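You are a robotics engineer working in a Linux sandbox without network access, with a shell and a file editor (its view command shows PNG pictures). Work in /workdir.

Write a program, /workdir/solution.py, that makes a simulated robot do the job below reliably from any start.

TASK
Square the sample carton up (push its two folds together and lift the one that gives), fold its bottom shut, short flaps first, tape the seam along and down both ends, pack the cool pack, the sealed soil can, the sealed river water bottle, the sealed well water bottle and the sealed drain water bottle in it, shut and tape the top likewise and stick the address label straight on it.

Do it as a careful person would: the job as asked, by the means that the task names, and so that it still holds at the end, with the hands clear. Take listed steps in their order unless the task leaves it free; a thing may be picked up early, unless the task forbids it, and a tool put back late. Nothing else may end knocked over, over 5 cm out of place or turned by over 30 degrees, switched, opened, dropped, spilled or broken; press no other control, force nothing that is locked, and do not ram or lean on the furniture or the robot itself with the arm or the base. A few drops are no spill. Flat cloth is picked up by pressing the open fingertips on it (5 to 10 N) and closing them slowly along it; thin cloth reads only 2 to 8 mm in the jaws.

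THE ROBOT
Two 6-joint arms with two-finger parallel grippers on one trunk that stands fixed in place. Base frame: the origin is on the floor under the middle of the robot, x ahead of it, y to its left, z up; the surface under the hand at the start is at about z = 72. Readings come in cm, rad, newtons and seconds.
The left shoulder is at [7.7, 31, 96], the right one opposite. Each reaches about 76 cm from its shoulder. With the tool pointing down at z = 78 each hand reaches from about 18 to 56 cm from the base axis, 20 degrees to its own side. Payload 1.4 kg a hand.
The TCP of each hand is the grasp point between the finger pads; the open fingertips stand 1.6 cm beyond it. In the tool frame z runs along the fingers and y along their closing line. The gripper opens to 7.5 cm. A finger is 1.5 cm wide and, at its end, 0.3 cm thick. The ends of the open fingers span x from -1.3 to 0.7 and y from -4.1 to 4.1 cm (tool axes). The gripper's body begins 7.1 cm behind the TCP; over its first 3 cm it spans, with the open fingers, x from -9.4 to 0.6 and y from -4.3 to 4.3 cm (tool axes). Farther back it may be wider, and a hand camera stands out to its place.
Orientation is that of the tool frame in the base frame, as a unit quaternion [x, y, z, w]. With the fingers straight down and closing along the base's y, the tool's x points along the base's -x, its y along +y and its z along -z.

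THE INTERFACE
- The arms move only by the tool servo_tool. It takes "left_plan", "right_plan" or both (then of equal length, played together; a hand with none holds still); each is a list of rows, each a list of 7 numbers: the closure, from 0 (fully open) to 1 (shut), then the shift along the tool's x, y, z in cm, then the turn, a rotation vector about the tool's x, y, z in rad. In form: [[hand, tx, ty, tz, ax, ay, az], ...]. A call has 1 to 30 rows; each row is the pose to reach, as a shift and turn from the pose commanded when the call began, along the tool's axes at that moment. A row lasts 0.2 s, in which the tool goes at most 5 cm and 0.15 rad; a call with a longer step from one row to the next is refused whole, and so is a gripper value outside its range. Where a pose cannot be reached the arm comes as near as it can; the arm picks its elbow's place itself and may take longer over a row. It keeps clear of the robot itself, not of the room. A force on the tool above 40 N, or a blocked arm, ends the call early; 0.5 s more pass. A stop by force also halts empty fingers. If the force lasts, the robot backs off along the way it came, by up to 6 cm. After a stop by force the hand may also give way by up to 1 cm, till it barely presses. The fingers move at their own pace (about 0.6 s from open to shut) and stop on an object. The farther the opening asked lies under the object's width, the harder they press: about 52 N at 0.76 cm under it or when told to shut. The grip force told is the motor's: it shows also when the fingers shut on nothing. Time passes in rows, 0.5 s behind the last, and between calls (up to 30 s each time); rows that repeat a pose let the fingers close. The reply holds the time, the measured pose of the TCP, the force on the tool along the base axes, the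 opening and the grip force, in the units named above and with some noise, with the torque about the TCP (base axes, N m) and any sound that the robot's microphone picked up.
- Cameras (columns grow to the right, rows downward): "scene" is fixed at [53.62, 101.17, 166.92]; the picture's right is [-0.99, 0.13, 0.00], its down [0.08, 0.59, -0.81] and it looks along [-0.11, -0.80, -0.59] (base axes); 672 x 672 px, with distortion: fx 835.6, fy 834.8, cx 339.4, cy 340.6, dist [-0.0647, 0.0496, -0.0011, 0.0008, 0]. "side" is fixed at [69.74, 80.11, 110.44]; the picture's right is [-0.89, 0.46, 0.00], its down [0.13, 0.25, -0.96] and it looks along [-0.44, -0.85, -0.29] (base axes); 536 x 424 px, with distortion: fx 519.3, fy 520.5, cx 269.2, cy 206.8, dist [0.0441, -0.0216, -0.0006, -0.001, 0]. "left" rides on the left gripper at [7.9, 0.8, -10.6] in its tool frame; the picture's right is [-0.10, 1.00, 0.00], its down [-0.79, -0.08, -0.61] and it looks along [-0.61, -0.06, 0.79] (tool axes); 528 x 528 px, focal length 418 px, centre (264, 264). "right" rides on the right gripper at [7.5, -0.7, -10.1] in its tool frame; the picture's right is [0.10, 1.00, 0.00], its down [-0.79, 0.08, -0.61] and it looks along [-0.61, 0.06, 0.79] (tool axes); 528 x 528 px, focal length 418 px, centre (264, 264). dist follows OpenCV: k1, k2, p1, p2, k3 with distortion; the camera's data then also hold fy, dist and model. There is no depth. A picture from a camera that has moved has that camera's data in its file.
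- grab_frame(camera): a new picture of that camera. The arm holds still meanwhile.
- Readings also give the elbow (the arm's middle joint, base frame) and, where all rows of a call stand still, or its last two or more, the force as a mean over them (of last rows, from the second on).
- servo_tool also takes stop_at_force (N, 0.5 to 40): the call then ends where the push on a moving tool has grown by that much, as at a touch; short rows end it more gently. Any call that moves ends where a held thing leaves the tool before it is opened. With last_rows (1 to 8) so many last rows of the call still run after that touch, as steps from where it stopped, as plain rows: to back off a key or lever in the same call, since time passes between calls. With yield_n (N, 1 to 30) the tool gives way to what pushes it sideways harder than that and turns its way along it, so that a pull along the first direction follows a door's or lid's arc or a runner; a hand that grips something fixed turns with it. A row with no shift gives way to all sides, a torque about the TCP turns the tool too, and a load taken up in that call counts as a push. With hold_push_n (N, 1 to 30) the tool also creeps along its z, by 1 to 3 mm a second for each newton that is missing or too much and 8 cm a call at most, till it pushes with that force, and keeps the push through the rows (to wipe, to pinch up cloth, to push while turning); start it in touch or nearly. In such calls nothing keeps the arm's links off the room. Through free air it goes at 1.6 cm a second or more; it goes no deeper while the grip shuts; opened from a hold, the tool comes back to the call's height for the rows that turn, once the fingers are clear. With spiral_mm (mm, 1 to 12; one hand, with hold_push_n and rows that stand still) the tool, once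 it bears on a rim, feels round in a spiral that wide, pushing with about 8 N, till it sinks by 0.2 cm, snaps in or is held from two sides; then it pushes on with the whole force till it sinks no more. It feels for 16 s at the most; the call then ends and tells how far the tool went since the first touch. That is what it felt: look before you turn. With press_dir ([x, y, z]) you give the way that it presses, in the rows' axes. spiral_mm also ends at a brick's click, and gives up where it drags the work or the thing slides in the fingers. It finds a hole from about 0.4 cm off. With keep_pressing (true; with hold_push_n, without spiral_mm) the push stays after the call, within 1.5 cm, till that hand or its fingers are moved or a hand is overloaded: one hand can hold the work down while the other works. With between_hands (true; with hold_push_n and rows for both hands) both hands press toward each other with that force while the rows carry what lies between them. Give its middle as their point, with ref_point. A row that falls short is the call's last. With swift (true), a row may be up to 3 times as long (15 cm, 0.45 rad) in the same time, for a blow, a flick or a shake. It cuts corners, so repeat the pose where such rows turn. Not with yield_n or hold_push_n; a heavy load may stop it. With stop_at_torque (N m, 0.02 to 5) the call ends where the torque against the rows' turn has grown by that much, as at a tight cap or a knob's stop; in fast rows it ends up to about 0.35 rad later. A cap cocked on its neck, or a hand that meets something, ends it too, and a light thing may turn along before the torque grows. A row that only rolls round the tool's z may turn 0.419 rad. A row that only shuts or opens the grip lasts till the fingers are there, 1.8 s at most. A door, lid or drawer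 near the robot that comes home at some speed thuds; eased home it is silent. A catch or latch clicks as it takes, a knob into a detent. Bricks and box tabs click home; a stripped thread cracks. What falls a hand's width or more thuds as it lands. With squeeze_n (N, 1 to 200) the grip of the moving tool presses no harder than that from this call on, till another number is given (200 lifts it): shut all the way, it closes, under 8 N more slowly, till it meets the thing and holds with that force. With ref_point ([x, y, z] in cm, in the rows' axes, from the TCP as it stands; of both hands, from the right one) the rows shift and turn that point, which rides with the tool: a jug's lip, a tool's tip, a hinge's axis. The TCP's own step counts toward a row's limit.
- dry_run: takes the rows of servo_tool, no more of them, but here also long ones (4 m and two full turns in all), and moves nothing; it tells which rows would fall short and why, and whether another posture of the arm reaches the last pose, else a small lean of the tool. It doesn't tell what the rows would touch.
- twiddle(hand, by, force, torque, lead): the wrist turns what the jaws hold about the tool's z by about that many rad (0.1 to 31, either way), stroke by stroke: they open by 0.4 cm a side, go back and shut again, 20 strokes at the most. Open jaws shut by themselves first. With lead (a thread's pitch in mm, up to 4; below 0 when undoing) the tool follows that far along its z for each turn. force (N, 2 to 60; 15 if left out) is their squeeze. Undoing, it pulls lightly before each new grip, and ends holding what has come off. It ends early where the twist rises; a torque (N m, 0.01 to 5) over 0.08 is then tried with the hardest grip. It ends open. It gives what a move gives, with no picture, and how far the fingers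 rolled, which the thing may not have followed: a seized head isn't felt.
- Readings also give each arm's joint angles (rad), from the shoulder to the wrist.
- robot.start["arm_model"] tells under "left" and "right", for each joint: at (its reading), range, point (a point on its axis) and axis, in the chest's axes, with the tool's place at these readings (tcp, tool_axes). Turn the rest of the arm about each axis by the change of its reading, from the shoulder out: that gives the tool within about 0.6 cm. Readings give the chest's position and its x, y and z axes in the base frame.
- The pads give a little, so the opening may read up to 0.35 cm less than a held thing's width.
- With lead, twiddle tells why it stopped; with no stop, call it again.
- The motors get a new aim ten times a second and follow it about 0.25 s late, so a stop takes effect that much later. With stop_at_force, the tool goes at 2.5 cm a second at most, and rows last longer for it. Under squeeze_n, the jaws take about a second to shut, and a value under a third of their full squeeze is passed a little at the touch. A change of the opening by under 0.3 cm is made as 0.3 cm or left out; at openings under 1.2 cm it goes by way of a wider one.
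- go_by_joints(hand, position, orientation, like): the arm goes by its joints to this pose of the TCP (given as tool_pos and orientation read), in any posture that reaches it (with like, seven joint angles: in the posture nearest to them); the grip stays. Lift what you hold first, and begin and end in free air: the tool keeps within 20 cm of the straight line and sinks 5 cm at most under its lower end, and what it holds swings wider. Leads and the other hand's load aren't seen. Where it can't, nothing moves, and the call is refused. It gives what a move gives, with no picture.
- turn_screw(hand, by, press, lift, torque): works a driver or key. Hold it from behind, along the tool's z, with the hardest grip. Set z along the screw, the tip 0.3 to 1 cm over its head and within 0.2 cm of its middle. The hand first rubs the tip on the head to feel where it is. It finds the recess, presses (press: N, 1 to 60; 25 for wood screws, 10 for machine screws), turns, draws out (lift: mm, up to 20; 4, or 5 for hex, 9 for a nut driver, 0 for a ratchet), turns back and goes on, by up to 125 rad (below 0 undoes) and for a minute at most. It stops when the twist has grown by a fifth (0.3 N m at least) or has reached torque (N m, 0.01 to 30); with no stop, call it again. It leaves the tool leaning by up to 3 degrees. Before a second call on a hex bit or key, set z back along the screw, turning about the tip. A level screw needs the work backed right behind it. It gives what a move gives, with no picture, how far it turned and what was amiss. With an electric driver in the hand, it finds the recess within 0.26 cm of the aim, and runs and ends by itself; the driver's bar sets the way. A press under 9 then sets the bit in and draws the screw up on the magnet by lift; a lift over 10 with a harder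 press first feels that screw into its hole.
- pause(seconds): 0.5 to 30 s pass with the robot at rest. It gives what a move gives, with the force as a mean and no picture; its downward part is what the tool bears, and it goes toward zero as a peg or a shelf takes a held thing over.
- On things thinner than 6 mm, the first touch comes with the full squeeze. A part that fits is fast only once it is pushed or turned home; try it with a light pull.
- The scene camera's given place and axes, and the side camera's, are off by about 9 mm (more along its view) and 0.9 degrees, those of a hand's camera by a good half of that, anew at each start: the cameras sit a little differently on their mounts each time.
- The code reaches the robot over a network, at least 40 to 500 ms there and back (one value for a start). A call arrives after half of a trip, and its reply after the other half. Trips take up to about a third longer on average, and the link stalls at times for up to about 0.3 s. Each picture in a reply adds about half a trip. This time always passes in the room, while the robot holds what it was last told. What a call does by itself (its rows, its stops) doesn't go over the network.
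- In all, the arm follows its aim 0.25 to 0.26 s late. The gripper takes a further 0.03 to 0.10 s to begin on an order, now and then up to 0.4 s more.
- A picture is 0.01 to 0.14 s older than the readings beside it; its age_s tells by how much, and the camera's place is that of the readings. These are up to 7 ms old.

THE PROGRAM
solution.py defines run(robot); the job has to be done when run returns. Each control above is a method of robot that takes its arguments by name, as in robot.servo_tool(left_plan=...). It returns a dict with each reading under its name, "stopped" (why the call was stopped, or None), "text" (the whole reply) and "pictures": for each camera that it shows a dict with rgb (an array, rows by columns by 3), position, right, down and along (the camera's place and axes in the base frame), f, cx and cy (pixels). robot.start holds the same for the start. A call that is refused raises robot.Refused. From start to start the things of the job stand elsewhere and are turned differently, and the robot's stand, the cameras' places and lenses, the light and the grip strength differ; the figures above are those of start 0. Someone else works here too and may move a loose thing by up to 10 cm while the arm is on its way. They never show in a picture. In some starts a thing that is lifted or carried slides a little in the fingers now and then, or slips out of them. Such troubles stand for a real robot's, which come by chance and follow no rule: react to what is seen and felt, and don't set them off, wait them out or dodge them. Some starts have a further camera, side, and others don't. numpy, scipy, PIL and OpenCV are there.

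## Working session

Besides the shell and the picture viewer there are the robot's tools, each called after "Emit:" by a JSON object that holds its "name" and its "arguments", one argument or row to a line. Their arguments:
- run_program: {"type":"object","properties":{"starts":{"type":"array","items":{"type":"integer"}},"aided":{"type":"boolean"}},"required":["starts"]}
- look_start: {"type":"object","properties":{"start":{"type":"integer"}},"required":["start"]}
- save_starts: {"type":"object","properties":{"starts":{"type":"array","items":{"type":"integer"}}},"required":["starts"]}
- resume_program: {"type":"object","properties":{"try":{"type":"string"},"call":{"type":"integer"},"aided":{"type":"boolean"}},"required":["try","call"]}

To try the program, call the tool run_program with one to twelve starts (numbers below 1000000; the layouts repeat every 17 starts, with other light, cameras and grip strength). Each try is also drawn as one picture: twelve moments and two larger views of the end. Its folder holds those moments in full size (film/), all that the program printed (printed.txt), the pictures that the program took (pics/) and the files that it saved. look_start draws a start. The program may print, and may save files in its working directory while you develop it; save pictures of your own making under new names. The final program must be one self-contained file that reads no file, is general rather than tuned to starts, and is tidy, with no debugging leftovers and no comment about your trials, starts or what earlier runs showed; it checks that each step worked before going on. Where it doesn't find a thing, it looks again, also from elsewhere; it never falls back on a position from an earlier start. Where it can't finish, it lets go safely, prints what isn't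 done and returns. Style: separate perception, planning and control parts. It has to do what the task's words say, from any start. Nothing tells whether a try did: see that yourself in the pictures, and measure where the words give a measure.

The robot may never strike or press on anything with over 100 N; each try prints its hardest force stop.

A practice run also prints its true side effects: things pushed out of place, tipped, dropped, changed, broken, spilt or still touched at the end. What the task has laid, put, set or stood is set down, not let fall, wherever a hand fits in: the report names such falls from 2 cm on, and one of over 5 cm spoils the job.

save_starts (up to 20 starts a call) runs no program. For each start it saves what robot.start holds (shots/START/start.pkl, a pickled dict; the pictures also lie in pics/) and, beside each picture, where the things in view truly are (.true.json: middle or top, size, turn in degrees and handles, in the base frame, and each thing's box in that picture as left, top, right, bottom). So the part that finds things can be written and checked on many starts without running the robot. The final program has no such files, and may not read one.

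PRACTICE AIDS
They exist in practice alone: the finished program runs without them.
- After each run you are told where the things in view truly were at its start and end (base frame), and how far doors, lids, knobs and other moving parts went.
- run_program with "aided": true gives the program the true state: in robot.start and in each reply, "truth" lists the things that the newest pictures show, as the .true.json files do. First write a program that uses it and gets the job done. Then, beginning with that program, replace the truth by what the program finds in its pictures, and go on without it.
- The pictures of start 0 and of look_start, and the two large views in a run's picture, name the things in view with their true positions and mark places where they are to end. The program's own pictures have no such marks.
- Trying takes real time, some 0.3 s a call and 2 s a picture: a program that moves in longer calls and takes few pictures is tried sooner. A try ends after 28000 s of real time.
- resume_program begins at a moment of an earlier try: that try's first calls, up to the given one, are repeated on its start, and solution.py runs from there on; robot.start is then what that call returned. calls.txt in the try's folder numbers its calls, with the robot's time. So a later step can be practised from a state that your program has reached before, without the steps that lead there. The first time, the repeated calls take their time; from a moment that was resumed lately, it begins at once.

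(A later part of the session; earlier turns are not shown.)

```bash
cd /workdir; sed -n 487,760p runs/146_start126/log.txt | cut -c1-190
```

```text
carry drain water bottle right 90 0.0 20 [ 33.8 -12.5  72.7] 15.62900851289342 1.4 True
#485 park:2509 L 39,47,107 e0.0,0.0,-0.0 a0 g4.8 
#486 park:2509 L 37,51,111 e-0.1,0.1,-0.0 a0 g4.8 
#487 take_item:2738 R 24,8,87 e-0.0,0.0,0.3 a0 g4.8 
#489 descend:817 R 24,8,79 e-0.1,-0.0,-0.1 a0 g4.8 
#490 descend:819 R 24,8,78 e-0.2,0.1,0.2 a0 g4.8 
#491 take_item:2759 R 24,8,78 e-0.2,0.1,0.2 a0 g2.9 
#492 take_item:2763 R 24,8,87 e-0.3,-0.1,-0.3 a0 g2.9 
#493 set_item:2772 R 34,-12,97 e-0.0,-0.1,-0.2 a1 g2.9 
#494 set_item:2773 R 34,-13,80 e0.0,-0.3,0.1 a0 g2.9 
#495 set_item:2779 R 34,-13,78 e0.0,-0.2,0.1 a0 g2.9 
#496 set_item:2784 R 34,-13,78 e-0.1,-0.3,-0.3 a1 g2.9 
#497 set_item:2785 R 34,-13,78 e-0.1,-0.4,-0.3 a1 g4.2 
#498 set_item:2787 R 34,-12,97 e0.1,-0.3,-0.0 a0 g4.2 
#499 park:2509 R 37,-51,111 e-0.3,-0.2,-0.3 a1 g4.2 
#501 look_at:2565 R 26,-18,114 e-0.1,-0.1,0.2 a0 g7.5 
   box  [ 38.4  -9.7 -59.7  92.3   0.9   0.7   1.    2.5] err [0.3 0.5 0.3 0.6 0.5 1.4 1.3 2.1] 1.07
   off tape [1.2 1.1 1.7]
== checkpoint 502 9 pack the samples  cpu=23 t=1266
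#504 back_up:3054 R 46,-23,82 e0.0,0.2,0.3 a0 g0.0 
#505 back_up:3055 R 45,-20,80 e-0.1,-0.0,-0.2 a1 g0.0 
#506 fold_short:3067 L 31,3,96 e-0.2,-0.2,-0.0 a0 g0.0 
#507 fold_short:3068 L 31,3,88 e-0.3,-0.2,-0.1 a0 g0.0 
#508 bend:3036 L 33,0,88 e-0.3,0.3,-0.3 a1 g0.0 F1,-1,0 | R 45,-20,80 e-0.1,0.0,-0.3 a0 g0.0 F-1,1,0 
   T [45.0, -5.9, 77.2] yaw -60 tilt 90 | Lt=8
#509 bend:3036 L 33,-1,88 e-0.1,-0.3,0.4 a1 g0.0 F2,-3,-1 | R 45,-20,80 e-0.1,0.0,-0.2 a0 g0.0 F-1,2,0 
   T [45.0, -5.9, 77.2] yaw -60 tilt 90 | Lt=22
#510 bend:3036 L 34,-2,87 e0.1,-0.4,0.2 a1 g0.0 F2,-4,-2 | R 45,-20,80 e-0.1,0.0,-0.2 a0 g0.0 F-2,3,0 
   T [45.0, -5.9, 77.2] yaw -60 tilt 90 | Lt=36
#511 bend:3036 L 35,-3,87 e0.1,-0.4,0.2 a1 g0.0 F2,-3,-3 | R 45,-20,80 e-0.1,0.0,-0.2 a0 g0.0 F-1,2,0 
   T [45.0, -5.9, 77.2] yaw -60 tilt 90 | Lt=47
#512 bend:3036 L 35,-4,86 e0.1,-0.3,0.2 a1 g0.0 F1,-2,-4 | R 45,-20,80 e-0.1,0.0,-0.2 a0 g0.0 F-1,2,0 
   T [45.0, -5.9, 77.2] yaw -60 tilt 90 | Lt=57
#513 bend:3036 L 35,-4,85 e0.1,-0.3,0.2 a1 g0.0 F1,-1,-4 | R 45,-20,80 e-0.0,0.0,-0.2 a0 g0.0 F-1,1,0 
   T [45.0, -5.9, 77.2] yaw -60 tilt 90 | Lt=69
#514 bend:3036 L 36,-5,84 e0.1,-0.2,0.1 a1 g0.0 F0,-1,-4 | R 45,-20,80 e-0.1,0.0,-0.2 a0 g0.0 F-0,1,0 
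   T [45.0, -5.9, 77.2] yaw -60 tilt 90 | Lt=84
#515 bend:3036 L 36,-5,82 e0.0,-0.1,0.0 a1 g0.0 F-0,0,-5 | R 45,-20,80 e-0.1,0.0,-0.2 a0 g0.0 F0,-0,0 
   T [45.0, -5.9, 77.2] yaw -60 tilt 90 | Lt=98
#516 bend:3036 L 36,-5,81 e-0.0,-0.1,0.2 a0 g0.0 F-1,1,-4 | R 45,-20,80 e-0.0,0.0,-0.2 a0 g0.0 F0,-1,0 
   T [45.0, -5.9, 77.2] yaw -60 tilt 90 | Lt=108
#517 fold_short:3072 L 35,-4,94 e-0.1,0.1,-0.2 a0 g0.0 | R 45,-20,80 e-0.0,0.0,-0.2 a0 g0.0 
   T [45.0, -5.9, 77.2] yaw -60 tilt 90 | Lt=57
#518 fold_backed:3078 R 46,-23,82 e-0.1,-0.2,-0.0 a0 g0.0 
#520 look_at:2565 R 36,-21,105 e0.2,-0.1,0.0 a0 g7.5 
   box  [ 38.4  -9.9 -59.9  91.7   4.5  -1.   54.6   1.4] err [ 0.4  0.3  0.1 -0.   4.2 -0.3 -2.1  1. ] 1.05
#522 back_up:3054 L 31,4,82 e-0.4,0.1,-0.4 a0 g0.0 
#523 back_up:3054 L 31,4,82 e0.0,0.1,0.1 a0 g0.0 
#524 back_up:3055 L 32,1,80 e0.2,0.2,0.2 a0 g0.0 
#525 fold_short:3067 R 45,-22,96 e0.3,-0.1,0.1 a0 g0.0 
#526 fold_short:3067 R 45,-22,96 e0.3,-0.1,0.1 a0 g0.0 
#527 fold_short:3068 R 45,-22,88 e0.1,-0.1,-0.0 a0 g0.0 
#528 bend:3036 R 44,-19,88 e0.3,-0.4,0.0 a1 g0.0 F-1,1,0 | L 32,1,80 e0.1,0.1,0.1 a1 g0.0 F1,-1,0 
   T [45.0, -5.9, 77.2] yaw -60 tilt 90 | Rt=9
#529 bend:3036 R 43,-18,88 e0.1,-0.1,-0.0 a0 g0.0 F-2,3,-1 | L 32,1,80 e0.1,0.1,0.0 a1 g0.0 F1,-2,0 
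   T [45.0, -5.9, 77.2] yaw -60 tilt 90 | Rt=22
#530 bend:3036 R 43,-17,87 e-0.1,0.1,-0.1 a0 g0.0 F-2,4,-2 | L 32,1,80 e0.1,0.1,0.0 a1 g0.0 F2,-3,0 
   T [45.0, -5.9, 77.2] yaw -60 tilt 90 | Rt=35
#531 bend:3036 R 42,-16,87 e-0.2,0.1,-0.2 a0 g0.0 F-2,3,-3 | L 32,1,80 e0.1,0.1,0.0 a1 g0.0 F1,-3,0 
   T [45.0, -5.9, 77.2] yaw -60 tilt 90 | Rt=45
#532 bend:3036 R 42,-16,86 e-0.2,-0.0,-0.0 a0 g0.0 F-1,2,-4 | L 32,1,80 e0.1,0.1,0.0 a1 g0.0 F1,-2,0 
   T [45.0, -5.9, 77.2] yaw -60 tilt 90 | Rt=54
#533 bend:3036 R 41,-15,85 e-0.3,0.0,-0.2 a1 g0.0 F-1,2,-4 | L 32,1,80 e0.1,0.1,0.0 a1 g0.0 F1,-1,0 
   T [45.0, -5.9, 77.2] yaw -60 tilt 90 | Rt=68
#534 bend:3036 R 41,-15,83 e-0.3,-0.0,-0.2 a0 g0.0 F-0,1,-4 | L 32,1,80 e0.1,0.1,0.0 a1 g0.0 F0,-1,0 
   T [45.0, -5.9, 77.2] yaw -60 tilt 90 | Rt=79
#535 bend:3036 R 41,-15,82 e-0.3,-0.1,-0.3 a1 g0.0 F0,-0,-4 | L 32,1,80 e0.2,0.1,0.0 a1 g0.0 F-0,0,0 
   T [45.0, -5.9, 77.2] yaw -60 tilt 90 | Rt=92
#536 bend:3036 R 41,-15,81 e-0.3,-0.0,-0.2 a1 g0.0 F0,-1,-4 | L 32,1,80 e0.1,0.1,0.0 a1 g0.0 F-0,1,0 
   T [45.0, -5.9, 77.2] yaw -60 tilt 90 | Rt=103
#537 fold_short:3072 R 42,-16,94 e0.1,-0.2,0.0 a0 g0.0 | L 32,1,80 e0.2,0.1,0.0 a1 g0.0 
   T [45.0, -5.9, 77.2] yaw -60 tilt 90 | Rt=53
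#538 fold_backed:3078 L 31,4,82 e0.2,-0.0,0.4 a1 g0.0 
#540 look_at:2565 R 35,-20,107 e0.0,0.0,-0.1 a0 g7.5 
   box  [ 38.4  -9.8 -59.8  91.7  42.1  -0.8  55.1   1.2] err [ 0.4  0.4  0.2 -0.3  nan -0.2 -1.6  0.8] 0.96
#542 back_up:3054 L 31,4,82 e-0.2,0.2,0.0 a0 g0.0 
#543 back_up:3055 L 32,1,80 e-0.3,0.1,-0.0 a0 g0.0 
#544 fold_short:3067 R 43,-19,96 e0.2,-0.0,-0.0 a0 g0.0 
#545 fold_short:3067 R 43,-18,96 e-0.0,0.0,-0.1 a0 g0.0 
#546 fold_short:3068 R 43,-18,88 e-0.1,0.1,0.0 a0 g0.0 
#547 bend:3036 R 42,-16,86 e-0.9,0.3,-0.3 a2 g0.0 F-1,1,-1 | L 32,1,80 e-0.1,-0.1,0.1 a0 g0.0 F0,-1,0 
#548 bend:3036 R 42,-15,85 e-0.8,0.2,-0.4 a2 g0.0 F-1,1,-2 | L 32,1,80 e-0.1,-0.1,0.1 a0 g0.0 F1,-1,0 
   T [45.0, -5.9, 77.2] yaw -60 tilt 90 | Rt=62
#549 bend:3036 R 41,-15,84 e-0.8,0.2,-0.5 a2 g0.0 F-1,1,-3 | L 32,1,80 e-0.1,-0.1,0.1 a0 g0.0 F0,-1,0 
   T [45.0, -5.9, 77.2] yaw -60 tilt 90 | Rt=74
#550 bend:3036 R 41,-15,83 e-0.8,0.1,-0.4 a2 g0.0 F-0,0,-3 | L 32,1,80 e-0.1,-0.1,0.0 a0 g0.0 F0,-0,0 
   T [45.0, -5.9, 77.2] yaw -60 tilt 90 | Rt=82
#551 bend:3036 R 41,-15,82 e-0.7,0.0,-0.5 a2 g0.0 F0,-0,-2 | L 32,1,80 e-0.1,-0.1,0.0 a0 g0.0 F-0,0,0 
   T [45.0, -5.9, 77.2] yaw -60 tilt 90 | Rt=93
#552 bend:3036 R 41,-15,81 e-0.7,0.0,-0.1 a2 g0.0 F0,-0,-2 | L 32,1,80 e-0.1,-0.1,-0.0 a0 g0.0 F-0,0,0 
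   T [45.0, -5.9, 77.2] yaw -60 tilt 90 | Rt=100
#553 fold_short:3072 R 42,-16,94 e0.1,-0.0,-0.1 a0 g0.0 | L 32,1,80 e0.0,-0.0,-0.0 a0 g0.0 
   T [45.0, -5.9, 77.2] yaw -60 tilt 90 | Rt=55
#554 fold_backed:3078 L 31,4,82 e-0.0,-0.1,0.0 a0 g0.0 
#556 look_at:2565 R 29,-22,113 e-0.3,-0.0,-0.4 a1 g7.5 
   box  [ 38.6  -9.8 -59.9  92.5  43.4   0.8  55.7  -0.5] err [ 0.5  0.5  0.1  0.5  nan  1.4 -1.  -0.9] 0.96
Setback while trying to fold the short top flaps: a short flap does not stay folded
#559 let_go:3625 L 31,4,82 e-0.0,-0.1,0.0 a0 g0.0 | R 29,-22,113 e-0.3,-0.0,-0.4 a1 g7.5 
#560 withdraw:2526 R 29,-22,113 e-0.3,-0.0,-0.4 a1 g7.5 
#561 withdraw:2526 L 31,4,82 e-0.2,0.1,-0.1 a0 g1.6 
#562 park:2509 L 37,51,111 e-0.3,-0.0,0.3 a1 g1.6 
#563 park:2509 R 37,-51,111 e0.1,-0.1,-0.2 a0 g7.5 
#565 look_at:2565 R 28,-29,111 e0.1,0.1,0.3 a0 g7.5 
#566 look_at:2565 R 28,-28,111 e0.1,0.1,0.3 a1 g7.5 
   box  [ 38.6 -10.  -59.9  93.5  43.2   0.9  56.7  -0.4] err [  0.5   0.3   0.1   1.4 -11.4   1.5   0.   -0.8] 1.0
#569 back_up:3054 L 31,4,82 e-0.3,-0.0,-0.0 a0 g0.0 
#570 back_up:3055 L 32,1,80 e-0.2,0.0,-0.2 a1 g0.0 
#571 fold_short:3067 R 44,-19,96 e0.3,0.2,0.1 a0 g0.0 
#572 fold_short:3068 R 44,-19,88 e-0.2,0.1,0.0 a1 g0.0 
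#573 bend:3036 R 42,-16,86 e-0.8,0.2,-0.3 a2 g0.0 F-1,1,-1 | L 32,1,80 e-0.2,0.0,-0.2 a1 g0.0 F0,-1,0 
#574 bend:3036 R 42,-16,85 e-0.9,0.1,-0.3 a2 g0.0 F-1,1,-2 | L 32,1,80 e-0.2,0.0,-0.2 a1 g0.0 F0,-1,0 
   T [45.0, -5.9, 77.2] yaw -60 tilt 90 | Rt=62
#575 bend:3036 R 42,-15,84 e-0.9,0.1,-0.4 a2 g0.0 F-1,1,-3 | L 32,1,80 e-0.2,0.0,-0.3 a1 g0.0 F0,-1,0 
   T [45.0, -5.9, 77.2] yaw -60 tilt 90 | Rt=72
#576 bend:3036 R 41,-15,83 e-0.8,-0.0,-0.4 a2 g0.0 F-0,0,-3 | L 32,1,80 e-0.2,0.0,-0.3 a1 g0.0 F0,-0,0 
   T [45.0, -5.9, 77.2] yaw -60 tilt 90 | Rt=82
#577 bend:3036 R 41,-15,82 e-0.8,-0.1,-0.4 a2 g0.0 F0,-0,-2 | L 32,1,80 e-0.2,0.0,-0.3 a1 g0.0 F-0,0,0 
   T [45.0, -5.9, 77.2] yaw -60 tilt 90 | Rt=93
#578 bend:3036 R 41,-15,81 e-0.8,-0.1,-0.2 a2 g0.0 F0,-0,-2 | L 32,1,80 e-0.2,0.0,-0.3 a1 g0.0 F-0,0,0 
   T [45.0, -5.9, 77.2] yaw -60 tilt 90 | Rt=102
#579 fold_short:3072 R 42,-16,94 e0.2,-0.2,-0.2 a0 g0.0 | L 32,1,80 e-0.2,0.0,-0.3 a1 g0.0 
   T [45.0, -5.9, 77.2] yaw -60 tilt 90 | Rt=56
#580 fold_backed:3078 L 31,4,82 e-0.1,0.1,-0.1 a0 g0.0 
#582 look_at:2565 R 31,-26,111 e-0.1,-0.3,0.3 a1 g7.5 
   box  [ 38.5 -10.1 -59.7  93.9  43.1   0.9  57.2   0.2] err [ 0.4  0.2  0.3  1.8  nan  1.5  0.5 -0.1] 0.96
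#584 back_up:3054 L 31,3,82 e-0.3,0.3,-0.3 a0 g0.0 
#585 back_up:3055 L 32,0,80 e-0.2,0.1,-0.1 a1 g0.0 
#586 fold_short:3067 R 44,-19,96 e-0.2,-0.1,0.1 a0 g0.0 
#587 fold_short:3068 R 44,-19,88 e0.1,-0.0,0.1 a0 g0.0 
#588 bend:3036 R 42,-16,86 e-0.6,0.3,-0.3 a2 g0.0 F-1,1,-1 | L 32,0,80 e-0.2,0.1,-0.2 a1 g0.0 F0,-1,0 
#589 bend:3036 R 42,-16,85 e-0.7,0.1,-0.5 a2 g0.0 F-1,1,-2 | L 32,0,80 e-0.2,0.0,-0.2 a1 g0.0 F1,-1,0 
   T [45.1, -6.0, 77.2] yaw -60 tilt 90 | Rt=62
#590 bend:3036 R 42,-15,84 e-0.7,0.1,-0.5 a2 g0.0 F-1,1,-3 | L 32,0,80 e-0.2,0.0,-0.2 a1 g0.0 F0,-1,0 
   T [45.1, -6.0, 77.2] yaw -60 tilt 90 | Rt=73
#591 bend:3036 R 41,-15,83 e-0.6,-0.0,-0.5 a2 g0.0 F-0,0,-3 | L 32,0,80 e-0.2,0.0,-0.2 a1 g0.0 F0,-0,0 
   T [45.1, -6.0, 77.2] yaw -60 tilt 90 | Rt=83
#592 bend:3036 R 41,-15,82 e-0.6,-0.0,-0.2 a1 g0.0 F0,-0,-2 | L 32,0,80 e-0.1,0.1,-0.2 a1 g0.0 F-0,0,0 
   T [45.1, -6.0, 77.2] yaw -60 tilt 90 | Rt=91
#593 bend:3036 R 41,-15,81 e-0.6,-0.1,-0.1 a1 g0.0 F0,-0,-2 | L 32,0,80 e-0.1,0.1,-0.2 a1 g0.0 F-0,0,0 
   T [45.1, -6.0, 77.2] yaw -60 tilt 90 | Rt=101
#594 fold_short:3072 R 42,-16,94 e0.0,-0.3,-0.0 a0 g0.0 | L 32,0,80 e-0.2,0.0,-0.3 a1 g0.0 
   T [45.1, -6.0, 77.2] yaw -60 tilt 90 | Rt=57
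#595 fold_backed:3078 L 31,3,82 e0.0,-0.1,-0.0 a0 g0.0 
#597 look_at:2565 R 30,-27,110 e-0.1,-0.2,0.0 a1 g7.5 
   box  [ 38.5  -9.9 -59.8  93.2  45.1   1.1  57.7  -0.1] err [ 0.3  0.4  0.2  1.1  nan  1.7  1.1 -0.4] 0.95
   off tape [1.2 1.1 1.7]
== checkpoint 598 10 fold the short top flaps  cpu=5 t=1454
#600 park:2509 L 37,51,111 e0.1,-0.1,0.1 a0 g0.0 
#601 trap_shorts:3137 R 38,-4,93 e0.0,-0.1,0.1 a0 g0.0 
#602 trap_shorts:3137 R 38,-4,93 e0.0,-0.1,0.1 a0 g0.0 
#603 trap_shorts:3138 R 38,-4,84 e-0.6,-0.1,-0.5 a2 g0.0 F0,0,-4 
   T [45.1, -6.0, 77.2] yaw -60 tilt 90 | Lt=81 Rt=73
#604 trap_shorts:3139 R 38,-4,82 e-0.6,-0.1,-0.8 a2 g0.0 F0,0,-8 
   T [45.1, -6.0, 77.2] yaw -60 tilt 90 | Lt=101 Rt=93
#605 trap_shorts:3141 R 38,-4,82 e-0.7,-0.1,-0.9 a2 g0.0 F0,0,-5 
#606 pinch_long:3110 L 24,-1,88 e-0.1,0.1,-0.1 a0 g4.5 
#607 pinch_long:3111 L 27,-6,88 e-0.1,0.1,-0.2 a1 g4.5 
#608 pinch_long:3112 L 27,-6,88 e0.2,0.1,-0.1 a1 g0.3 
   T [45.0, -6.0, 77.2] yaw -60 tilt 90 | Bt=-2
#609 trap_shorts:3144 L 31,-4,86 e-0.6,-0.6,0.5 a3 g0.3 F0,0,-4 
   T [44.5, -6.9, 77.3] yaw -61 tilt 89 | Bt=45 Lt=108
#610 trap_shorts:3145 R 38,-4,95 e-0.0,0.1,-0.4 a0 g0.0 
   T [44.5, -6.6, 77.2] yaw -61 tilt 90 | Bt=49 Lt=85 Rt=89
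#611 finish_long:3125 L 32,-4,84 e0.4,-0.2,1.9 a4 g0.3 F0,0,-4 
   T [45.3, -6.0, 77.2] yaw -60 tilt 85 | Bt=68 Ft=-31 Lt=88
#612 finish_long:3127 L 30,-5,87 e-0.1,-0.1,-0.0 a0 g0.3 
   T [45.0, -6.0, 77.2] yaw -60 tilt 90 | Bt=40 Ft=-13 Lt=84
#613 finish_long:3128 L 30,-5,87 e-0.3,0.1,-0.2 a1 g2.6 
   T [45.0, -6.0, 77.2] yaw -60 tilt 90 | Bt=32 Lt=82
#614 finish_long:3129 L 27,1,87 e-0.0,0.0,-0.0 a0 g2.6 
#615 park:2509 R 37,-51,111 e-0.0,-0.2,0.1 a0 g0.0 
#616 pinch_long:3110 L 38,7,88 e-0.1,-0.0,0.0 a0 g4.5 
#617 pinch_long:3111 L 41,2,88 e-0.1,0.5,-0.1 a1 g4.5 
   T [46.0, -8.4, 77.2] yaw -65 tilt 90 |
#618 pinch_long:3112 L 41,2,88 e-0.2,0.2,-0.1 a1 g0.0 
   T [45.2, -9.3, 77.2] yaw -63 tilt 90 | Ft=-9
Setback while trying to fold the long top flaps: a long flap is not in the fingers
#620 let_go:3625 L 41,2,88 e-0.2,0.2,-0.1 a1 g0.0 | R 37,-51,111 e-0.0,-0.2,0.2 a0 g0.0 
#621 withdraw:2526 R 37,-51,111 e-0.0,-0.2,0.2 a0 g1.6 
#622 withdraw:2526 L 41,2,88 e-0.4,0.0,-0.2 a1 g1.6 
   T [45.3, -9.3, 77.2] yaw -63 tilt 90 | Ft=-13
#623 withdraw:2534 L 39,4,91 e-0.1,0.2,-0.0 a0 g1.6 
#624 withdraw:2534 L 39,4,97 e0.0,0.1,-0.2 a0 g1.6 
#625 park:2509 L 37,51,111 e-0.2,0.1,0.1 a0 g1.6 
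#627 look_at:2565 R 24,-19,107 e-0.2,0.1,0.0 a1 g7.5 
   box  [ 38.5 -12.6 -62.1  92.4  89.6  -9.   89.   36.3] err [0.4 0.6 0.9 0.7 1.4 3.8 7.2 4.4] 0.86
#630 approach:2519 L 31,1,82 e-0.2,-0.1,-0.2 a0 g0.0 
#631 approach:2519 R 46,-26,82 e-0.1,0.1,0.2 a0 g0.0 
#632 centre_box:3477 L 33,-2,80 e-0.2,-0.0,-0.1 a0 g0.0 | R 44,-23,80 e-0.1,-0.1,-0.2 a0 g0.0 
#633 centre_box:3478 L 33,-2,80 e-0.1,-0.3,0.1 a0 g0.0 F2,-4,0 | R 44,-23,80 e-0.1,-0.0,-0.2 a0 g0.0 F-2,4,0 
#634 centre_box:3482 L 32,1,80 e0.1,0.5,-0.4 a1 g0.0 F2,-3,0 | R 44,-21,80 e-0.6,0.3,-0.1 a1 g0.0 F-3,6,0 
   T [44.6, -6.1, 77.2] yaw -63 tilt 90 |
#635 centre_box:3483 L 30,4,82 e-0.1,-0.1,-0.1 a0 g0.0 | R 46,-24,82 e0.1,-0.1,0.2 a0 g0.0 
#637 look_at:2565 R 35,-22,103 e0.0,0.0,0.0 a0 g7.5 
   box  [ 37.8  -9.7 -62.3  92.2  89.6 -12.7  89.1  33.8] err [ 0.4  0.4  0.7 -0.3  nan -0.   7.4  2.3] 1.05
#639 park:2509 R 37,-51,111 e-0.0,0.1,0.1 a0 g7.5 
#640 pinch_long:3110 L 39,8,88 e-0.3,0.2,0.0 a0 g4.5 
#641 pinch_long:3111 L 42,3,88 e-0.3,0.1,0.0 a0 g4.5 
#642 pinch_long:3112 L 42,3,88 e-0.1,0.2,-0.0 a1 g0.3 
#643 finish_long:3125 L 37,-0,85 e-0.3,-2.3,3.0 a6 g0.3 F0,0,-4 
   T [43.7, -9.1, 80.2] yaw -66 tilt 100 | Bt=24 Bw=90 Ft=49 Lt=87 Lw=90 Rt=87
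#644 finish_long:3127 L 38,1,87 e0.2,-0.3,0.3 a2 g0.3 
   T [44.4, -6.4, 77.4] yaw -60 tilt 90 | Ft=31 Lt=85 Rt=85
#645 finish_long:3128 L 38,1,87 e0.0,-0.1,0.1 a2 g2.6 
   T [44.3, -6.4, 77.3] yaw -60 tilt 90 | Ft=24
#646 finish_long:3129 L 35,6,87 e-0.1,0.1,-0.1 a0 g2.6 
#648 look_at:2565 R 21,-14,105 e0.1,0.1,0.2 a1 g7.5 
   box  [ 37.8 -10.1 -59.5  89.3  90.2  25.7  89.   25.7] err [ 0.5  0.4  0.5 -0.9  nan  1.8  5.1  0.1] 0.98
#651 look_at:2565 R 28,-25,109 e0.1,-0.0,0.0 a0 g7.5 
   box  [ 37.7 -10.  -59.5  90.9  90.2  25.   89.7  25.4] err [ 0.5  0.5  0.5  0.7  nan  1.1  5.8 -0.2] 1.0
   off tape [1.2 1.1 1.7]
== checkpoint 652 11 fold the long top flaps  cpu=3 t=1591
#655 look_at:2565 R 40,-31,102 e-0.0,-0.0,0.0 a1 g7.5 
   find tape gun [ 45.9 -35.4  38.7] err [0.9 1.  0.7] [0.86, 0.71]
#657 park:2509 L 37,51,111 e0.2,0.0,-0.3 a0 g2.6 
   T [44.3, -6.4, 77.3] yaw -60 tilt 90 | Rw=90
#658 approach:2519 L 39,-4,95 e-0.4,-0.1,-0.2 a0 g5.6 
#659 approach:2519 R 33,-16,93 e0.1,-0.3,-0.1 a1 g0.0 
#663 shut_longs:3173 L 39,-4,90 e-0.0,-0.4,0.6 a1 g5.6 | R 33,-16,88 e0.0,-0.1,-0.0 a1 g0.0 
#664 shut_longs:3174 L 34,-5,83 e1.0,-0.9,0.7 a3 g5.6 F-0,-0,-7 | R 37,-14,83 e-0.3,0.2,-0.1 a2 g0.0 F0,0,-7 
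   T [44.3, -6.4, 77.2] yaw -60 tilt 90 | Bt=90 Ft=90 Lt=90 Rt=90
#665 bear_down:796 L 35,-6,83 e0.0,-0.0,0.7 a1 g5.6 F0,0,-12 
#666 shut_longs:3180 R 37,-20,88 e0.0,-0.2,0.0 a0 g0.0 
#668 look_at:2565 R 29,-19,108 e0.1,-0.1,0.2 a1 g7.5 
#669 look_at:2565 R 29,-19,108 e0.1,-0.1,0.2 a1 g7.5 
   box  [ 37.5 -10.  -59.8  91.2  86.8  35.8  87.   90. ] err [  0.2   0.5   0.2   1.   -3.2 -54.5  -3.   -0.3] 1.06
Setback while trying to tape the top: a long flap has slipped from under the fingers
#672 let_go:3625 L 35,-6,83 e-0.0,-0.1,0.6 a0 g5.6 | R 29,-19,108 e0.1,-0.1,0.2 a0 g7.5 
#673 withdraw:2526 R 29,-19,108 e0.1,-0.1,0.2 a0 g7.5 
#674 withdraw:2526 L 35,-6,83 e0.3,-0.3,1.7 a2 g7.2 
   T [44.4, -6.4, 77.2] yaw -60 tilt 90 | Bt=76 Ft=77
#675 withdraw:2534 L 34,-4,87 e0.3,-0.3,0.1 a1 g7.2 
   T [44.4, -6.4, 77.2] yaw -60 tilt 90 | Bt=53 Ft=56 Lt=88 Rt=88
#676 withdraw:2534 L 34,-4,93 e0.2,0.2,-0.4 a1 g7.2 
   T [44.4, -6.4, 77.2] yaw -60 tilt 90 | Ft=52
#677 withdraw:2534 L 34,-4,99 e0.0,0.3,-0.3 a1 g7.2 
#678 park:2509 L 37,51,111 e-0.2,0.1,0.0 a0 g7.2 
#679 park:2509 R 37,-51,111 e0.1,-0.1,-0.6 a0 g7.5 
#681 look_at:2565 R 28,-22,110 e0.0,0.1,0.3 a1 g7.5 
#682 look_at:2565 R 25,-19,109 e0.2,0.2,0.2 a1 g7.5 
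   box  [ 37.4 -10.2 -60.   91.5  82.1  51.   86.1  90. ] err [ 0.1  0.3  0.   1.5 -5.2 -1.3 -1.2 38. ] 0.83
#686 look_at:2565 R 34,-26,98 e0.1,-0.2,-0.1 a0 g7.5 
   find tape gun [ 45.9 -35.1  38.7] err [0.9 1.3 0.7] [0.81, 0.74]
#688 park:2509 R 37,-51,111 e0.3,-0.3,-0.1 a0 g7.5 
#689 approach:2519 L 39,-4,94 e-0.3,-0.3,-0.2 a0 g5.6 
#690 approach:2519 R 36,-14,90 e-0.1,-0.3,-0.1 a0 g0.0 
#694 shut_longs:3173 L 39,-4,89 e-0.3,-0.2,0.1 a0 g5.6 | R 36,-14,85 e0.0,-0.1,0.4 a1 g0.0 
   T [44.4, -6.4, 77.2] yaw -60 tilt 90 | Bt=58
#695 shut_longs:3174 L 34,-5,83 e-0.0,-0.5,0.6 a1 g5.6 F-0,-0,-7 | R 37,-14,83 e-0.3,0.2,-0.1 a1 g0.0 F0,0,-7 
   T [44.4, -6.4, 77.2] yaw -60 tilt 90 | Bt=90 Ft=90 Lt=90 Rt=90
#696 bear_down:796 L 34,-6,83 e-0.1,-0.1,0.6 a0 g5.6 F0,0,-12 
#697 shut_longs:3180 R 36,-20,88 e0.1,-0.1,0.0 a0 g0.0 
#699 look_at:2565 R 29,-23,99 e0.2,-0.1,-0.1 a0 g7.5 
   box  [ 37.6 -10.2 -60.7  91.6  90.   91.1  90.2  89.7] err [ 0.3  0.3 -0.7  1.6  0.   0.8  0.2 -0.6] 1.07
#701 grasp_gun:3202 R 43,-39,79 e-0.0,-0.1,-0.1 a0 g4.4 
#704 descend:817 R 43,-40,74 e-0.1,-0.1,-0.2 a0 g4.4 
#705 descend:819 R 43,-40,73 e-0.2,-0.1,-0.0 a1 g4.4 
#706 grasp_gun:3206 R 43,-40,73 e-0.1,-0.1,-0.0 a0 g2.2 
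#707 take_gun:3262 R 43,-40,86 e-0.0,-0.2,-0.2 a0 g2.2 | roller 29.4,9.7,5.1 
#708 tape_seam:3366 R 51,-30,103 e0.1,0.1,-0.1 a1 g2.2 | roller 17.5,3.7,2.6 
#709 tape_seam:3366 R 48,-24,97 e0.1,0.1,-0.1 a0 g2.2 | roller 17.1,-0.0,-4.8 
#710 roll:3288 R 46,-21,97 e0.1,0.1,-0.1 a0 g2.2 | roller 14.0,-0.0,-4.8 
#711 roll:3288 R 46,-21,97 e-0.0,0.0,0.1 a0 g2.2 F-3,5,0 | roller 13.0,-0.0,-4.6  heard: rip
#712 roll:3288 R 46,-20,99 e-0.1,-0.0,-0.3 a1 g2.2 F-3,5,0 | roller 12.9,-0.2,-3.1  heard: rip
#713 roll:3288 R 46,-20,101 e-0.1,-0.1,-0.4 a1 g2.2 F-3,5,0 | roller 12.9,-0.2,-1.4  heard: rip
#714 roll:3288 R 46,-20,101 e-0.1,0.5,0.3 a2 g2.2 F-1,3,0 | roller 12.0,0.6,0.1 
#715 roll:3288 R 46,-21,102 e-0.5,1.1,-0.2 a4 g2.2 F-1,2,0 | roller 10.7,-0.0,0.7 
#716 roll:3288 R 45,-19,103 e-0.0,0.0,-0.8 a2 g2.2 F0,0,-8 | roller 10.3,-0.4,0.4 STOP stopped in row 7 (right hand): the force on the tool passed its limit at 40 N (the reading heard: rip
Setback while trying to tape the top: stopped in row 7 (right hand): the force on the tool passed its limit at 40 N (the readings are from after the stop); the commanded pose is now the meas
#718 let_go:3625 L 34,-6,84 e-0.4,0.4,-0.5 a1 g5.6 | R 45,-18,102 e-0.1,0.2,-0.1 a0 g2.2 | roller 10.1,-0.1,0.7 
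#719 withdraw:2534 R 45,-18,102 e-0.1,0.2,-0.1 a0 g2.2 | roller 10.1,-0.1,0.7 
#720 withdraw:2534 R 45,-18,108 e-0.1,0.2,-0.1 a0 g2.2 | roller 10.1,-0.0,6.7 
#721 withdraw:2534 R 45,-18,114 e0.1,0.2,-0.1 a0 g2.2 | roller 10.2,0.1,12.6  heard: snap
#722 withdraw:2526 L 34,-6,84 e-0.4,0.4,-0.5 a1 g7.2 
```

```bash
cd /workdir; cat src/m_fold.py src/n_tape.py
```

```text
def hold_force(box):
    """What keeps the flaps shut and the box in its place; a packed box helps with its weight."""
    return 16.0 if box.on_flaps else 12.5


def crease_force(bent):
    """About what the fingertips need to bend a short flap so far from its rest."""
    return min(4.5, 0.16 * bent)


class Folder(Erector):
    """Folding the upper flaps shut, the short ones first."""

    SET = 0.53                           # the share of a fold that a crease keeps
    HALF_SHUT, BEGUN = 44, 16            # from these angles on a short and a long flap count as folded

    def bend(self, hand, steps, holder):
        """Push a flap through (target, way to push, expected force) steps while the other hand holds against it."""
        hands, extra, lift = self.hands, 0.0, 0.5
        for target, push, force in steps:
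            upward = Z - push[2] * push                             # along the flap, lest the fingertips slide down it
            force = np.clip(force + extra, 0, 7.5) * push + np.clip(lift, 0, 2) * upward
            hands.move(1.0, ramp=1.5, **{hand: target.pushing(force),
                                         OTHER[hand]: holder.pushing(force * [-0.8, -0.8, 0])})
            extra, lift = extra - hands.lag(hand) @ push, lift - hands.lag(hand) @ upward
            if norm(hands.lag(hand)) > 3.6:
                raise Setback('the fingers have slid off a short flap')

    def start_left_flap(self):
        """Begin the left short flap out of the pinch; leaning in, it keeps the tube square."""
        hands, box = self.hands, self.world.carton
        holder = pinch_end(box, RIGHT)
        self.bend(LEFT, [(*in_fork(box, angle), crease_force(angle)) for angle in (10, 22, 34, 46, 58, 70)], holder)
        hands.move(1.0, left=leave_fork(box), right=holder)
        box.angles[LEFT_END] = 70 * self.SET

    def back_up(self, hand):
        """Set the fingertips against an end wall."""
        box = self.world.carton
        way = self.way(BACK_WALL[hand], box, work=box.panels())
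        self.travel(hand, way[0])
        self.hands.move(1.0, **{hand: way[1]})
        return way

    def fold_short(self, hand, holder):
        """Fold a short flap well beyond shut, so that it stays half shut."""
        hands, box, side = self.hands, self.world.carton, END[hand]
        style = self.style(FOLD_SHORT[hand], box, work=all_but_flap(box, side))
        rest, deepest = box.angles[side], 118 if box.on_flaps else 103

        def at(angle):
            return on_short_flap(box, hand, angle, *style)

        self.travel(hand, at(rest - 22)[0].raised(8))
        hands.move(**{hand: at(rest - 22)[0]})
        angles = np.linspace(rest + 8, deepest, 2 + int((deepest - rest) / 13))
        self.bend(hand, [(*at(angle), crease_force(angle - rest)) for angle in angles], holder)
        away = [at(angle)[0] for angle in (85, 55)]
        hands.move(1.2, ramp=1.5, **{hand: away + [away[-1].raised(8)], OTHER[hand]: holder})
        box.angles[side] = deepest * self.SET

    def fold_backed(self, hand):
        way = self.back_up(OTHER[hand])
        self.fold_short(hand, way[1])
        self.hands.move(**{OTHER[hand]: way[0]})

    def fold_first_short(self):
        """Square the standing tube, fold its left flap and lead it by the right one to the work place."""
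        self.hold_square()
        hands, box = self.hands, self.world.carton
        self.start_left_flap()
        self.fold_short(LEFT, pinch_end(box, RIGHT))
        self.world.carton = box.at(self.work)
        holder = pinch_end(self.world.carton, RIGHT)
        hands.move(0.8, 3, rest=2, right=[pinch_end(box.at(box.place.toward(self.work, 0.5)), RIGHT), holder])
        hands.grip(RIGHT, 3)
        hands.move(right=holder.opened(3).raised(7))

    def fold_shorts(self):
        """Fold each short flap that still stands."""
        world = self.world
        if world.carton.on_flaps and max(world.carton.angles[side] for side in END.values()) < 22:
            self.fold_first_short()
            self.find_box(6, 8)
        for hand in HANDS * 2:
            if world.carton.angles[END[hand]] < self.HALF_SHUT:
                self.fold_backed(hand)
                self.find_box(4 if world.carton.on_flaps else 1, 10)
        if min(world.carton.angles[side] for side in END.values()) < self.HALF_SHUT:
            raise Setback('a short flap does not stay folded')

    def pinch_long(self, side):
        """Take a long flap by its left end. Returns the hand's target at any angle of that flap."""
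        hands, box = self.hands, self.world.carton
        (dip,), rest = self.style(ROLL_LONG[side], box, other=hands.spheres(RIGHT)), box.angles[side]
        outside = on_long_flap(box, side, rest, dip, -3.5).opened(4.5)
        self.travel(LEFT, outside)
        hands.move(1.2, left=on_long_flap(box, side, rest, dip).opened(4.5))
        hands.grip(LEFT, 0)
        if hands.gap(LEFT) < 0.12:
            raise Setback('a long flap is not in the fingers')

        def at(angle, inward=2.5):
            hinge = np.cross(Z, heading(box.place.yaw + side))
            moment = np.interp(angle - rest, (0, 15, 30), (0.1, 0.33, 0.38)) * hinge
            return on_long_flap(box, side, angle, dip, inward).pushing(-4 * Z, -moment)
        return at

    def finish_long(self, side, at, start):
        """Roll a pinched long flap on from this angle, and let it go."""
        hands, fold = self.hands, long_folds(self.world.carton)[side]
        hands.move(1.0, 4.5, rest=2, left=[at(angle) for angle in np.linspace(start, fold, 4)])
        rest = fold * self.SET
        hands.move(1.0, 5, ramp=1.5, left=at(rest).slack())
        hands.grip(LEFT, 2.6)
        hands.move(1.2, left=at(rest, -4).slack().opened(2.6))
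        self.world.carton.angles[side] = rest

    def trap_shorts(self, side):
        """Hold both short flaps down and trap them under a long flap."""
        hands, box = self.hands, self.world.carton
        above, down = self.way(SKI_ON, box, other=swept_by(self.arms[LEFT], self.way(ROLL_LONG[side], box)))
        self.park(LEFT)
        self.travel(RIGHT, above)
        hands.move(1.0, ramp=1.2, right=[down.raised(5), down.raised(2).pushing(-4 * Z, at=SKI)])
        hands.move(CREEP, rest=2, right=down.pushing(-7.5 * Z, at=SKI))
        force = np.clip(7.5 + 2.5 * hands.lag(RIGHT, SKI)[2], 4, 13)
        hands.move(right=down.pushing(-force * Z, at=SKI))
        box.angles[LEFT_END] = box.angles[RIGHT_END] = 88
        at = self.pinch_long(side)
        hands.move(1.0, 4.5, left=[at(angle) for angle in (15, 30, 48)])
        hands.move(1.2, right=[down.raised(4), above.raised(2)])
        self.finish_long(side, at, 52)

    def fold_longs(self):
        """Fold both long flaps so far that they lean in over the short ones."""
        first, second = long_folds(self.world.carton)
        if self.world.carton.angles[first] < self.BEGUN:
            self.fold_shorts()
            self.trap_shorts(first)
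        if self.world.carton.angles[second] < self.BEGUN:
            self.park(RIGHT)
            self.finish_long(second, self.pinch_long(second), 15)
        if min(self.find_box(2, 10).angles[side] for side in (first, second)) < self.BEGUN:
            raise Setback('a long flap does not stay folded')

    def shut_longs(self):
        """Press both long flaps down; then the left hand alone holds them, a finger on each."""
        hands, box, sides = self.hands, self.world.carton, {LEFT: FAR_SIDE, RIGHT: NEAR_SIDE}
        styles = {hand: self.style(SHUT_LONG[hand], box) for hand in HANDS}

        def on(hand, angle, force=0.0):
            target, push = over_long_flap(box, sides[hand], angle, *styles[hand])
            return target.pushing(force * (push - OUTWARD[hand] * cos(angle) * box.place.u), at=finger(1, target.gap))

        rests = {hand: box.angles[side] for hand, side in sides.items()}
        stops = (0.08, 0.5), (0.38, 3), (0.65, 5.5), (0.84, 6.5), (1, 7)
        self.approach(**{hand: on(hand, max(18, rest - 25)).raised(5) for hand, rest in rests.items()})
        self.confirm_box(*HANDS)
        hands.move(**{hand: on(hand, max(18, rest - 25)) for hand, rest in rests.items()})
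        hands.move(0.7 if min(rests.values()) < 70 else CREEP, **{
            hand: [on(hand, rest + share * (89 - rest), force) for share, force in stops]
            for hand, rest in rests.items()})
        if max(norm(hands.lag(hand)) for hand in HANDS) > 2.6:
            raise Setback('a long flap does not shut')
        hands.bear_down(LEFT, hold_force(box))
        hands.move(1.2, right=[on(RIGHT, 90), on(RIGHT, 90).backed(8)])
        box.angles = dict.fromkeys(SIDES, 90.0)


class Taper(Folder):
    """Handling the tape gun, and taping a seam."""

    WALL_FORCE, TOP_FORCE = 6.0, 7.5
    SILENCE = 2.7                        # tape that is being laid is heard at least once in so many cm
    line = steer = 0.0                   # where the roller is to run, across the seam, and the aim that keeps it there
    firmness = 1.0                       # how much harder than usual the roller has to be pressed
    heard_at = None                      # where the roller was when the tape was last heard
    slippery = ()                        # the holds that the gun has slipped from
    fumbles = 0                          # how often the gun could not be taken where it lies
    taped = False                        # a whole strip is laid, and not yet inspected

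    def find_gun(self):
        self.find(self.world.gun)
        self.park(LEFT)

    def grasp_gun(self, hold):
        hands, gun = self.hands, self.world.gun
        self.travel(RIGHT, on_gun(gun.place, hold).raised(6.5))
        gun.place = self.confirm(gun, RIGHT)
        grip = on_gun(gun.place, hold)
        hands.descend(RIGHT, grip.raised(4), grip)
        hands.grip(RIGHT, 0)
        if abs(hold.gap - 2.2 - hands.gap(RIGHT)) > 0.5:
            raise Setback('the tape gun is not in the fingers')
        return grip.opened(0)

    def release_gun(self, hold, place):
        self.world.gun.place = place
        self.hands.grip(RIGHT, hold.gap)
        self.hands.move(1.5, right=on_gun(place, hold).raised(7))

    def shift_gun(self, hold, path):
        """Slide the gun, with one hold, through these places."""
        self.slippery += (hold,)
        self.grasp_gun(hold)
        self.hands.move(0.8, 3, right=[on_gun(place, hold).opened(0) for place in path])
        self.hands.settle(RIGHT, within=0.4)
        if self.hands.gap(RIGHT) > hold.gap - 2.7:
            self.slippery = self.slippery[:-1]
        self.fumbles = 0
        self.release_gun(hold, path[-1])
        self.find_gun()

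    def stage_gun(self):
        """Slide the gun to where the hand can take it as taping needs it. Returns whether it lies there."""
        world, arm = self.world, self.arms[RIGHT]
        self.find_gun()
        world.gun_home = world.gun_home or world.gun.place
        for shifts, least in enumerate((0.6, 0.3, 0.1, -0.1, -0.3, -0.6)):
            room = room_to_lift(arm, [world.gun.place], world.solids(world.gun))[0]
            if room > least + self.fumbles and (shifts or self.work or off_work([world.gun.place]) > 24):
                break
            lattice = GunLattice(world, arm)
            shift = shifts < 5 and lattice.plan_shift(lattice.readiness(self.fumbles), self.slippery)
            if not shift:
                break
            self.shift_gun(*shift)
        return room > -0.8

    def return_gun(self):
        """Slide the gun back to its own place."""
        world = self.world
        self.find_gun()
        for limit in (0.45, 0.65, 0.7, 0.75):
            if misplacement(world.gun.place, world.gun_home) > limit:
                lattice = GunLattice(world, self.arms[RIGHT])
                merits = -3 * lattice.misplacement - 20 * np.maximum(0, lattice.misplacement - 0.45)
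                if shift := lattice.plan_shift(merits, self.slippery):
                    self.shift_gun(*shift)
        if misplacement(world.gun.place, world.gun_home) > 0.9:
            raise Setback('the tape gun is not back in its place')

    def take_gun(self):
        self.fumbles += 1
        grip = self.grasp_gun(GUN_GRIP)
        self.fumbles = 0
        self.hands.loads[RIGHT] = HELD_GUN
        self.hands.move(1.0, right=[grip.raised(height) for height in (0.5, 13)])

    def holds_gun(self):
        return self.hands.loads[RIGHT].weight == HELD_GUN.weight

    def lose_gun(self):
        """The gun has slipped out: expect it under the place where it was."""
        pose = self.hands.pose(RIGHT)
        yaw = bearing((pose.rot @ GUN_GRIP.rot.T)[:, 0])
        self.world.gun.place = Place(*pose.point(in_hand(GUN_GRIP, ZERO))[:2], yaw)
        self.hands.loads[RIGHT] = Load()

    def lay_gun(self):
        hands, place = self.hands, self.world.gun.place
        grip = on_gun(place, GUN_GRIP).opened(0)
        self.travel(RIGHT, grip.raised(13), without=(self.world.gun,))
        hands.move(1.2, right=grip.raised(2.5))
        hands.move(CREEP, right=[grip, grip.raised(-0.3).pushing(-HELD_GUN.weight * Z, at=HELD_GUN.centre)])
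        hands.loads[RIGHT] = Load()
        hands.targets[RIGHT] = hands.targets[RIGHT].slack()
        self.release_gun(GUN_GRIP, place)

    def roll(self, *stops, speed=0.45):
        """Lead the roller through (u, height, force) stops, steering it along its line. Returns its u and height."""
        hands, box = self.hands, self.world.carton
        hands.sounds = ''
        hands.move(speed, 2.5, right=[roller_at(box, u, height, self.firmness * force, *lean).shifted(
            (self.line + self.steer) * box.place.v) for u, height, force, *lean in stops])
        u, v, height = box.place.local(hands.pose(RIGHT).point(HELD_ROLLER)) - box.top * Z
        off = np.hypot(u - stops[-1][0], height - stops[-1][1])
        if abs(v - self.line) > 3 or off > 4.5:
            raise Setback('the roller has left the seam')
        self.steer += (0.7 if off < 2 else 0.3) * (self.line - v)
        if hands.heard('rip'):
            self.heard_at = np.array([u, height])
        return u, height

    def seek(self, first, *stops):
        """The tape takes only under a firm push close to the seam: go over some stops again till it is heard."""
        line, self.firmness = self.line, 1.42
        for aside in (0, 1.1, -1.1, 2.2, -2.2):
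            self.line = line + aside
            self.roll(first)
            self.heard_at = None
            for stop in stops:
                reached = self.roll(stop)
            if self.heard_at is not None:
                return reached
        raise Setback('the tape does not take')

    def lay(self, stops):
        """Roll the strip on through stops, listening to it. Returns the roller's last u and height."""
        for index, stop in enumerate(stops):
            reached = self.roll(stop)
            if index > 1 and norm(reached - self.heard_at) > self.SILENCE:
                reached = self.seek(*stops[max(0, index - 3):index + 1])
            if self.hands.heard('snap'):
                raise Setback('the tape has torn')
        return reached

    def roll_up_right_end(self):
        """Start the strip on the right wall and bring it over the edge. Returns the roller's place on the top."""
        push, self.line, self.steer, self.firmness, self.heard_at = -self.WALL_FORCE * X, 0.0, 0.0, 1.0, None
        off, on = (ROLLER_U + 1, -TAPE_DOWN, ZERO), (ROLLER_U, -TAPE_DOWN, push)
        self.roll(off)
        wall, _ = self.roll((ROLLER_U, -TAPE_DOWN, ZERO), on, speed=CREEP)
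        if abs(wall - ROLLER_U) > 2:
            raise Setback('the carton gave way to the roller')
        rising = [(wall, height, push) for height in (-TAPE_DOWN + 0.4, -2.8)]
        self.roll(*rising)
        if self.heard_at is None:
            self.seek(off, on, *rising)
        self.roll((wall, -1, push))
        self.firmness = 1.0
        self.roll((wall, -0.2, push / 2))
        for height in np.arange(0.8, 3.5, 0.5):
            if self.roll((wall, height, push / 2.5))[0] < wall - 1.5:
                return self.roll((wall - 2.2, height, ZERO), (wall - 2.2, ROLLER_RADIUS, -self.TOP_FORCE * Z))
        raise Setback('the roller did not get over the edge')

    def roll_down_left_end(self, top):
        """Bring the strip over the left edge and down the wall, and tip the gun till its blade cuts."""
        push, level, self.firmness = self.WALL_FORCE * X, top - ROLLER_RADIUS, 1.0
        for u in np.arange(-END_U + 1, -END_U - 4, -0.6):
            if self.roll((u, top, -self.WALL_FORCE * Z))[1] < top - 0.7:
                break
        self.roll((-ROLLER_U - 0.4, level - 2.3, ZERO))
        wall, _ = self.roll((-ROLLER_U, level - 2.3, push), speed=CREEP)
        if self.hands.heard('snap'):
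            raise Setback('the tape has torn')
        wall, _ = self.lay([(wall, level - depth, push) for depth in np.linspace(2, TAPE_DOWN - 0.4, 3)])
        end, sounds = level - TAPE_DOWN, ''
        for lean in np.arange(END_LEAN, CUT_LEAN - 7, -4):
            self.roll((wall, end, push, lean))
            sounds += self.hands.sounds
            if sounds.rfind('snap') > sounds.rfind('rip'):
                return self.roll((wall, end, ZERO, lean), (wall - 3, end, ZERO, lean), speed=1)
        raise Setback('the tape was not cut')

    def tape_seam(self):
        """With the flaps held shut: run the tape up the right end, along the seam and down the left end."""
        hands, box, press = self.hands, self.world.carton, -self.TOP_FORCE * Z
        holder = hands.targets[LEFT].slack()
        above, pin = self.way(PIN_DOWN, box, other=taping_spheres(self.arms[RIGHT], box))
        self.travel(RIGHT, roller_at(box, ROLLER_U + 4, -TAPE_DOWN), without=(self.world.gun,))
        edge, top = self.roll_up_right_end()
        self.lay([(u, top, press - 0.7 * X) for u in np.linspace(edge - 1, HANDOVER_U, 5)])
        self.roll((HANDOVER_U, top, max(1, 1.3 / self.firmness) * press))
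        hands.move(1.2, left=[holder, holder.raised(4).shifted(-5 * box.place.u), above, pin.raised(1.5)])
        hands.move(CREEP, left=[pin, pin.pushing(-3 * Z)])
        if hands.lag(LEFT)[2] < -1.2:
            raise Setback('the carton is not under the finger')
        hands.bear_down(LEFT, hold_force(box))
        _, top = self.lay([(u, top, press) for u in np.linspace(HANDOVER_U, -END_U + 2, 11)])
        self.roll_down_left_end(top)
        hands.move(1.2, left=[pin, above, above.raised(5)])
        self.park(LEFT)
        hands.move(1.5, right=hands.targets[RIGHT].raised(TAPE_DOWN + 5))

    def looks_shut(self, *hands):
        shut = self.world.carton = self.world.carton.at(angles=[90] * 4)
        box = self.find_box(2, 4, hands, or_else=shut.sprung())
        if min(box.angles[FAR_SIDE], box.angles[NEAR_SIDE]) > 76:
            self.world.carton = box.at(angles=[90] * 4)
        return self.world.carton is not box

    def seal(self):
        """Shut the long flaps and tape them; then see that they stay shut by themselves."""
        if not self.taped:
            if not self.stage_gun():
                raise Setback('the tape gun cannot be taken')
            self.shut_longs()
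            if not self.looks_shut(RIGHT):
                raise Setback('a long flap has slipped from under the fingers')
            self.take_gun()
            self.tape_seam()
            self.taped = True
            self.lay_gun()
        self.park(*HANDS)
        shut, self.taped = self.looks_shut(*HANDS), False
        if not shut:
            raise Setback('the tape does not hold')
```

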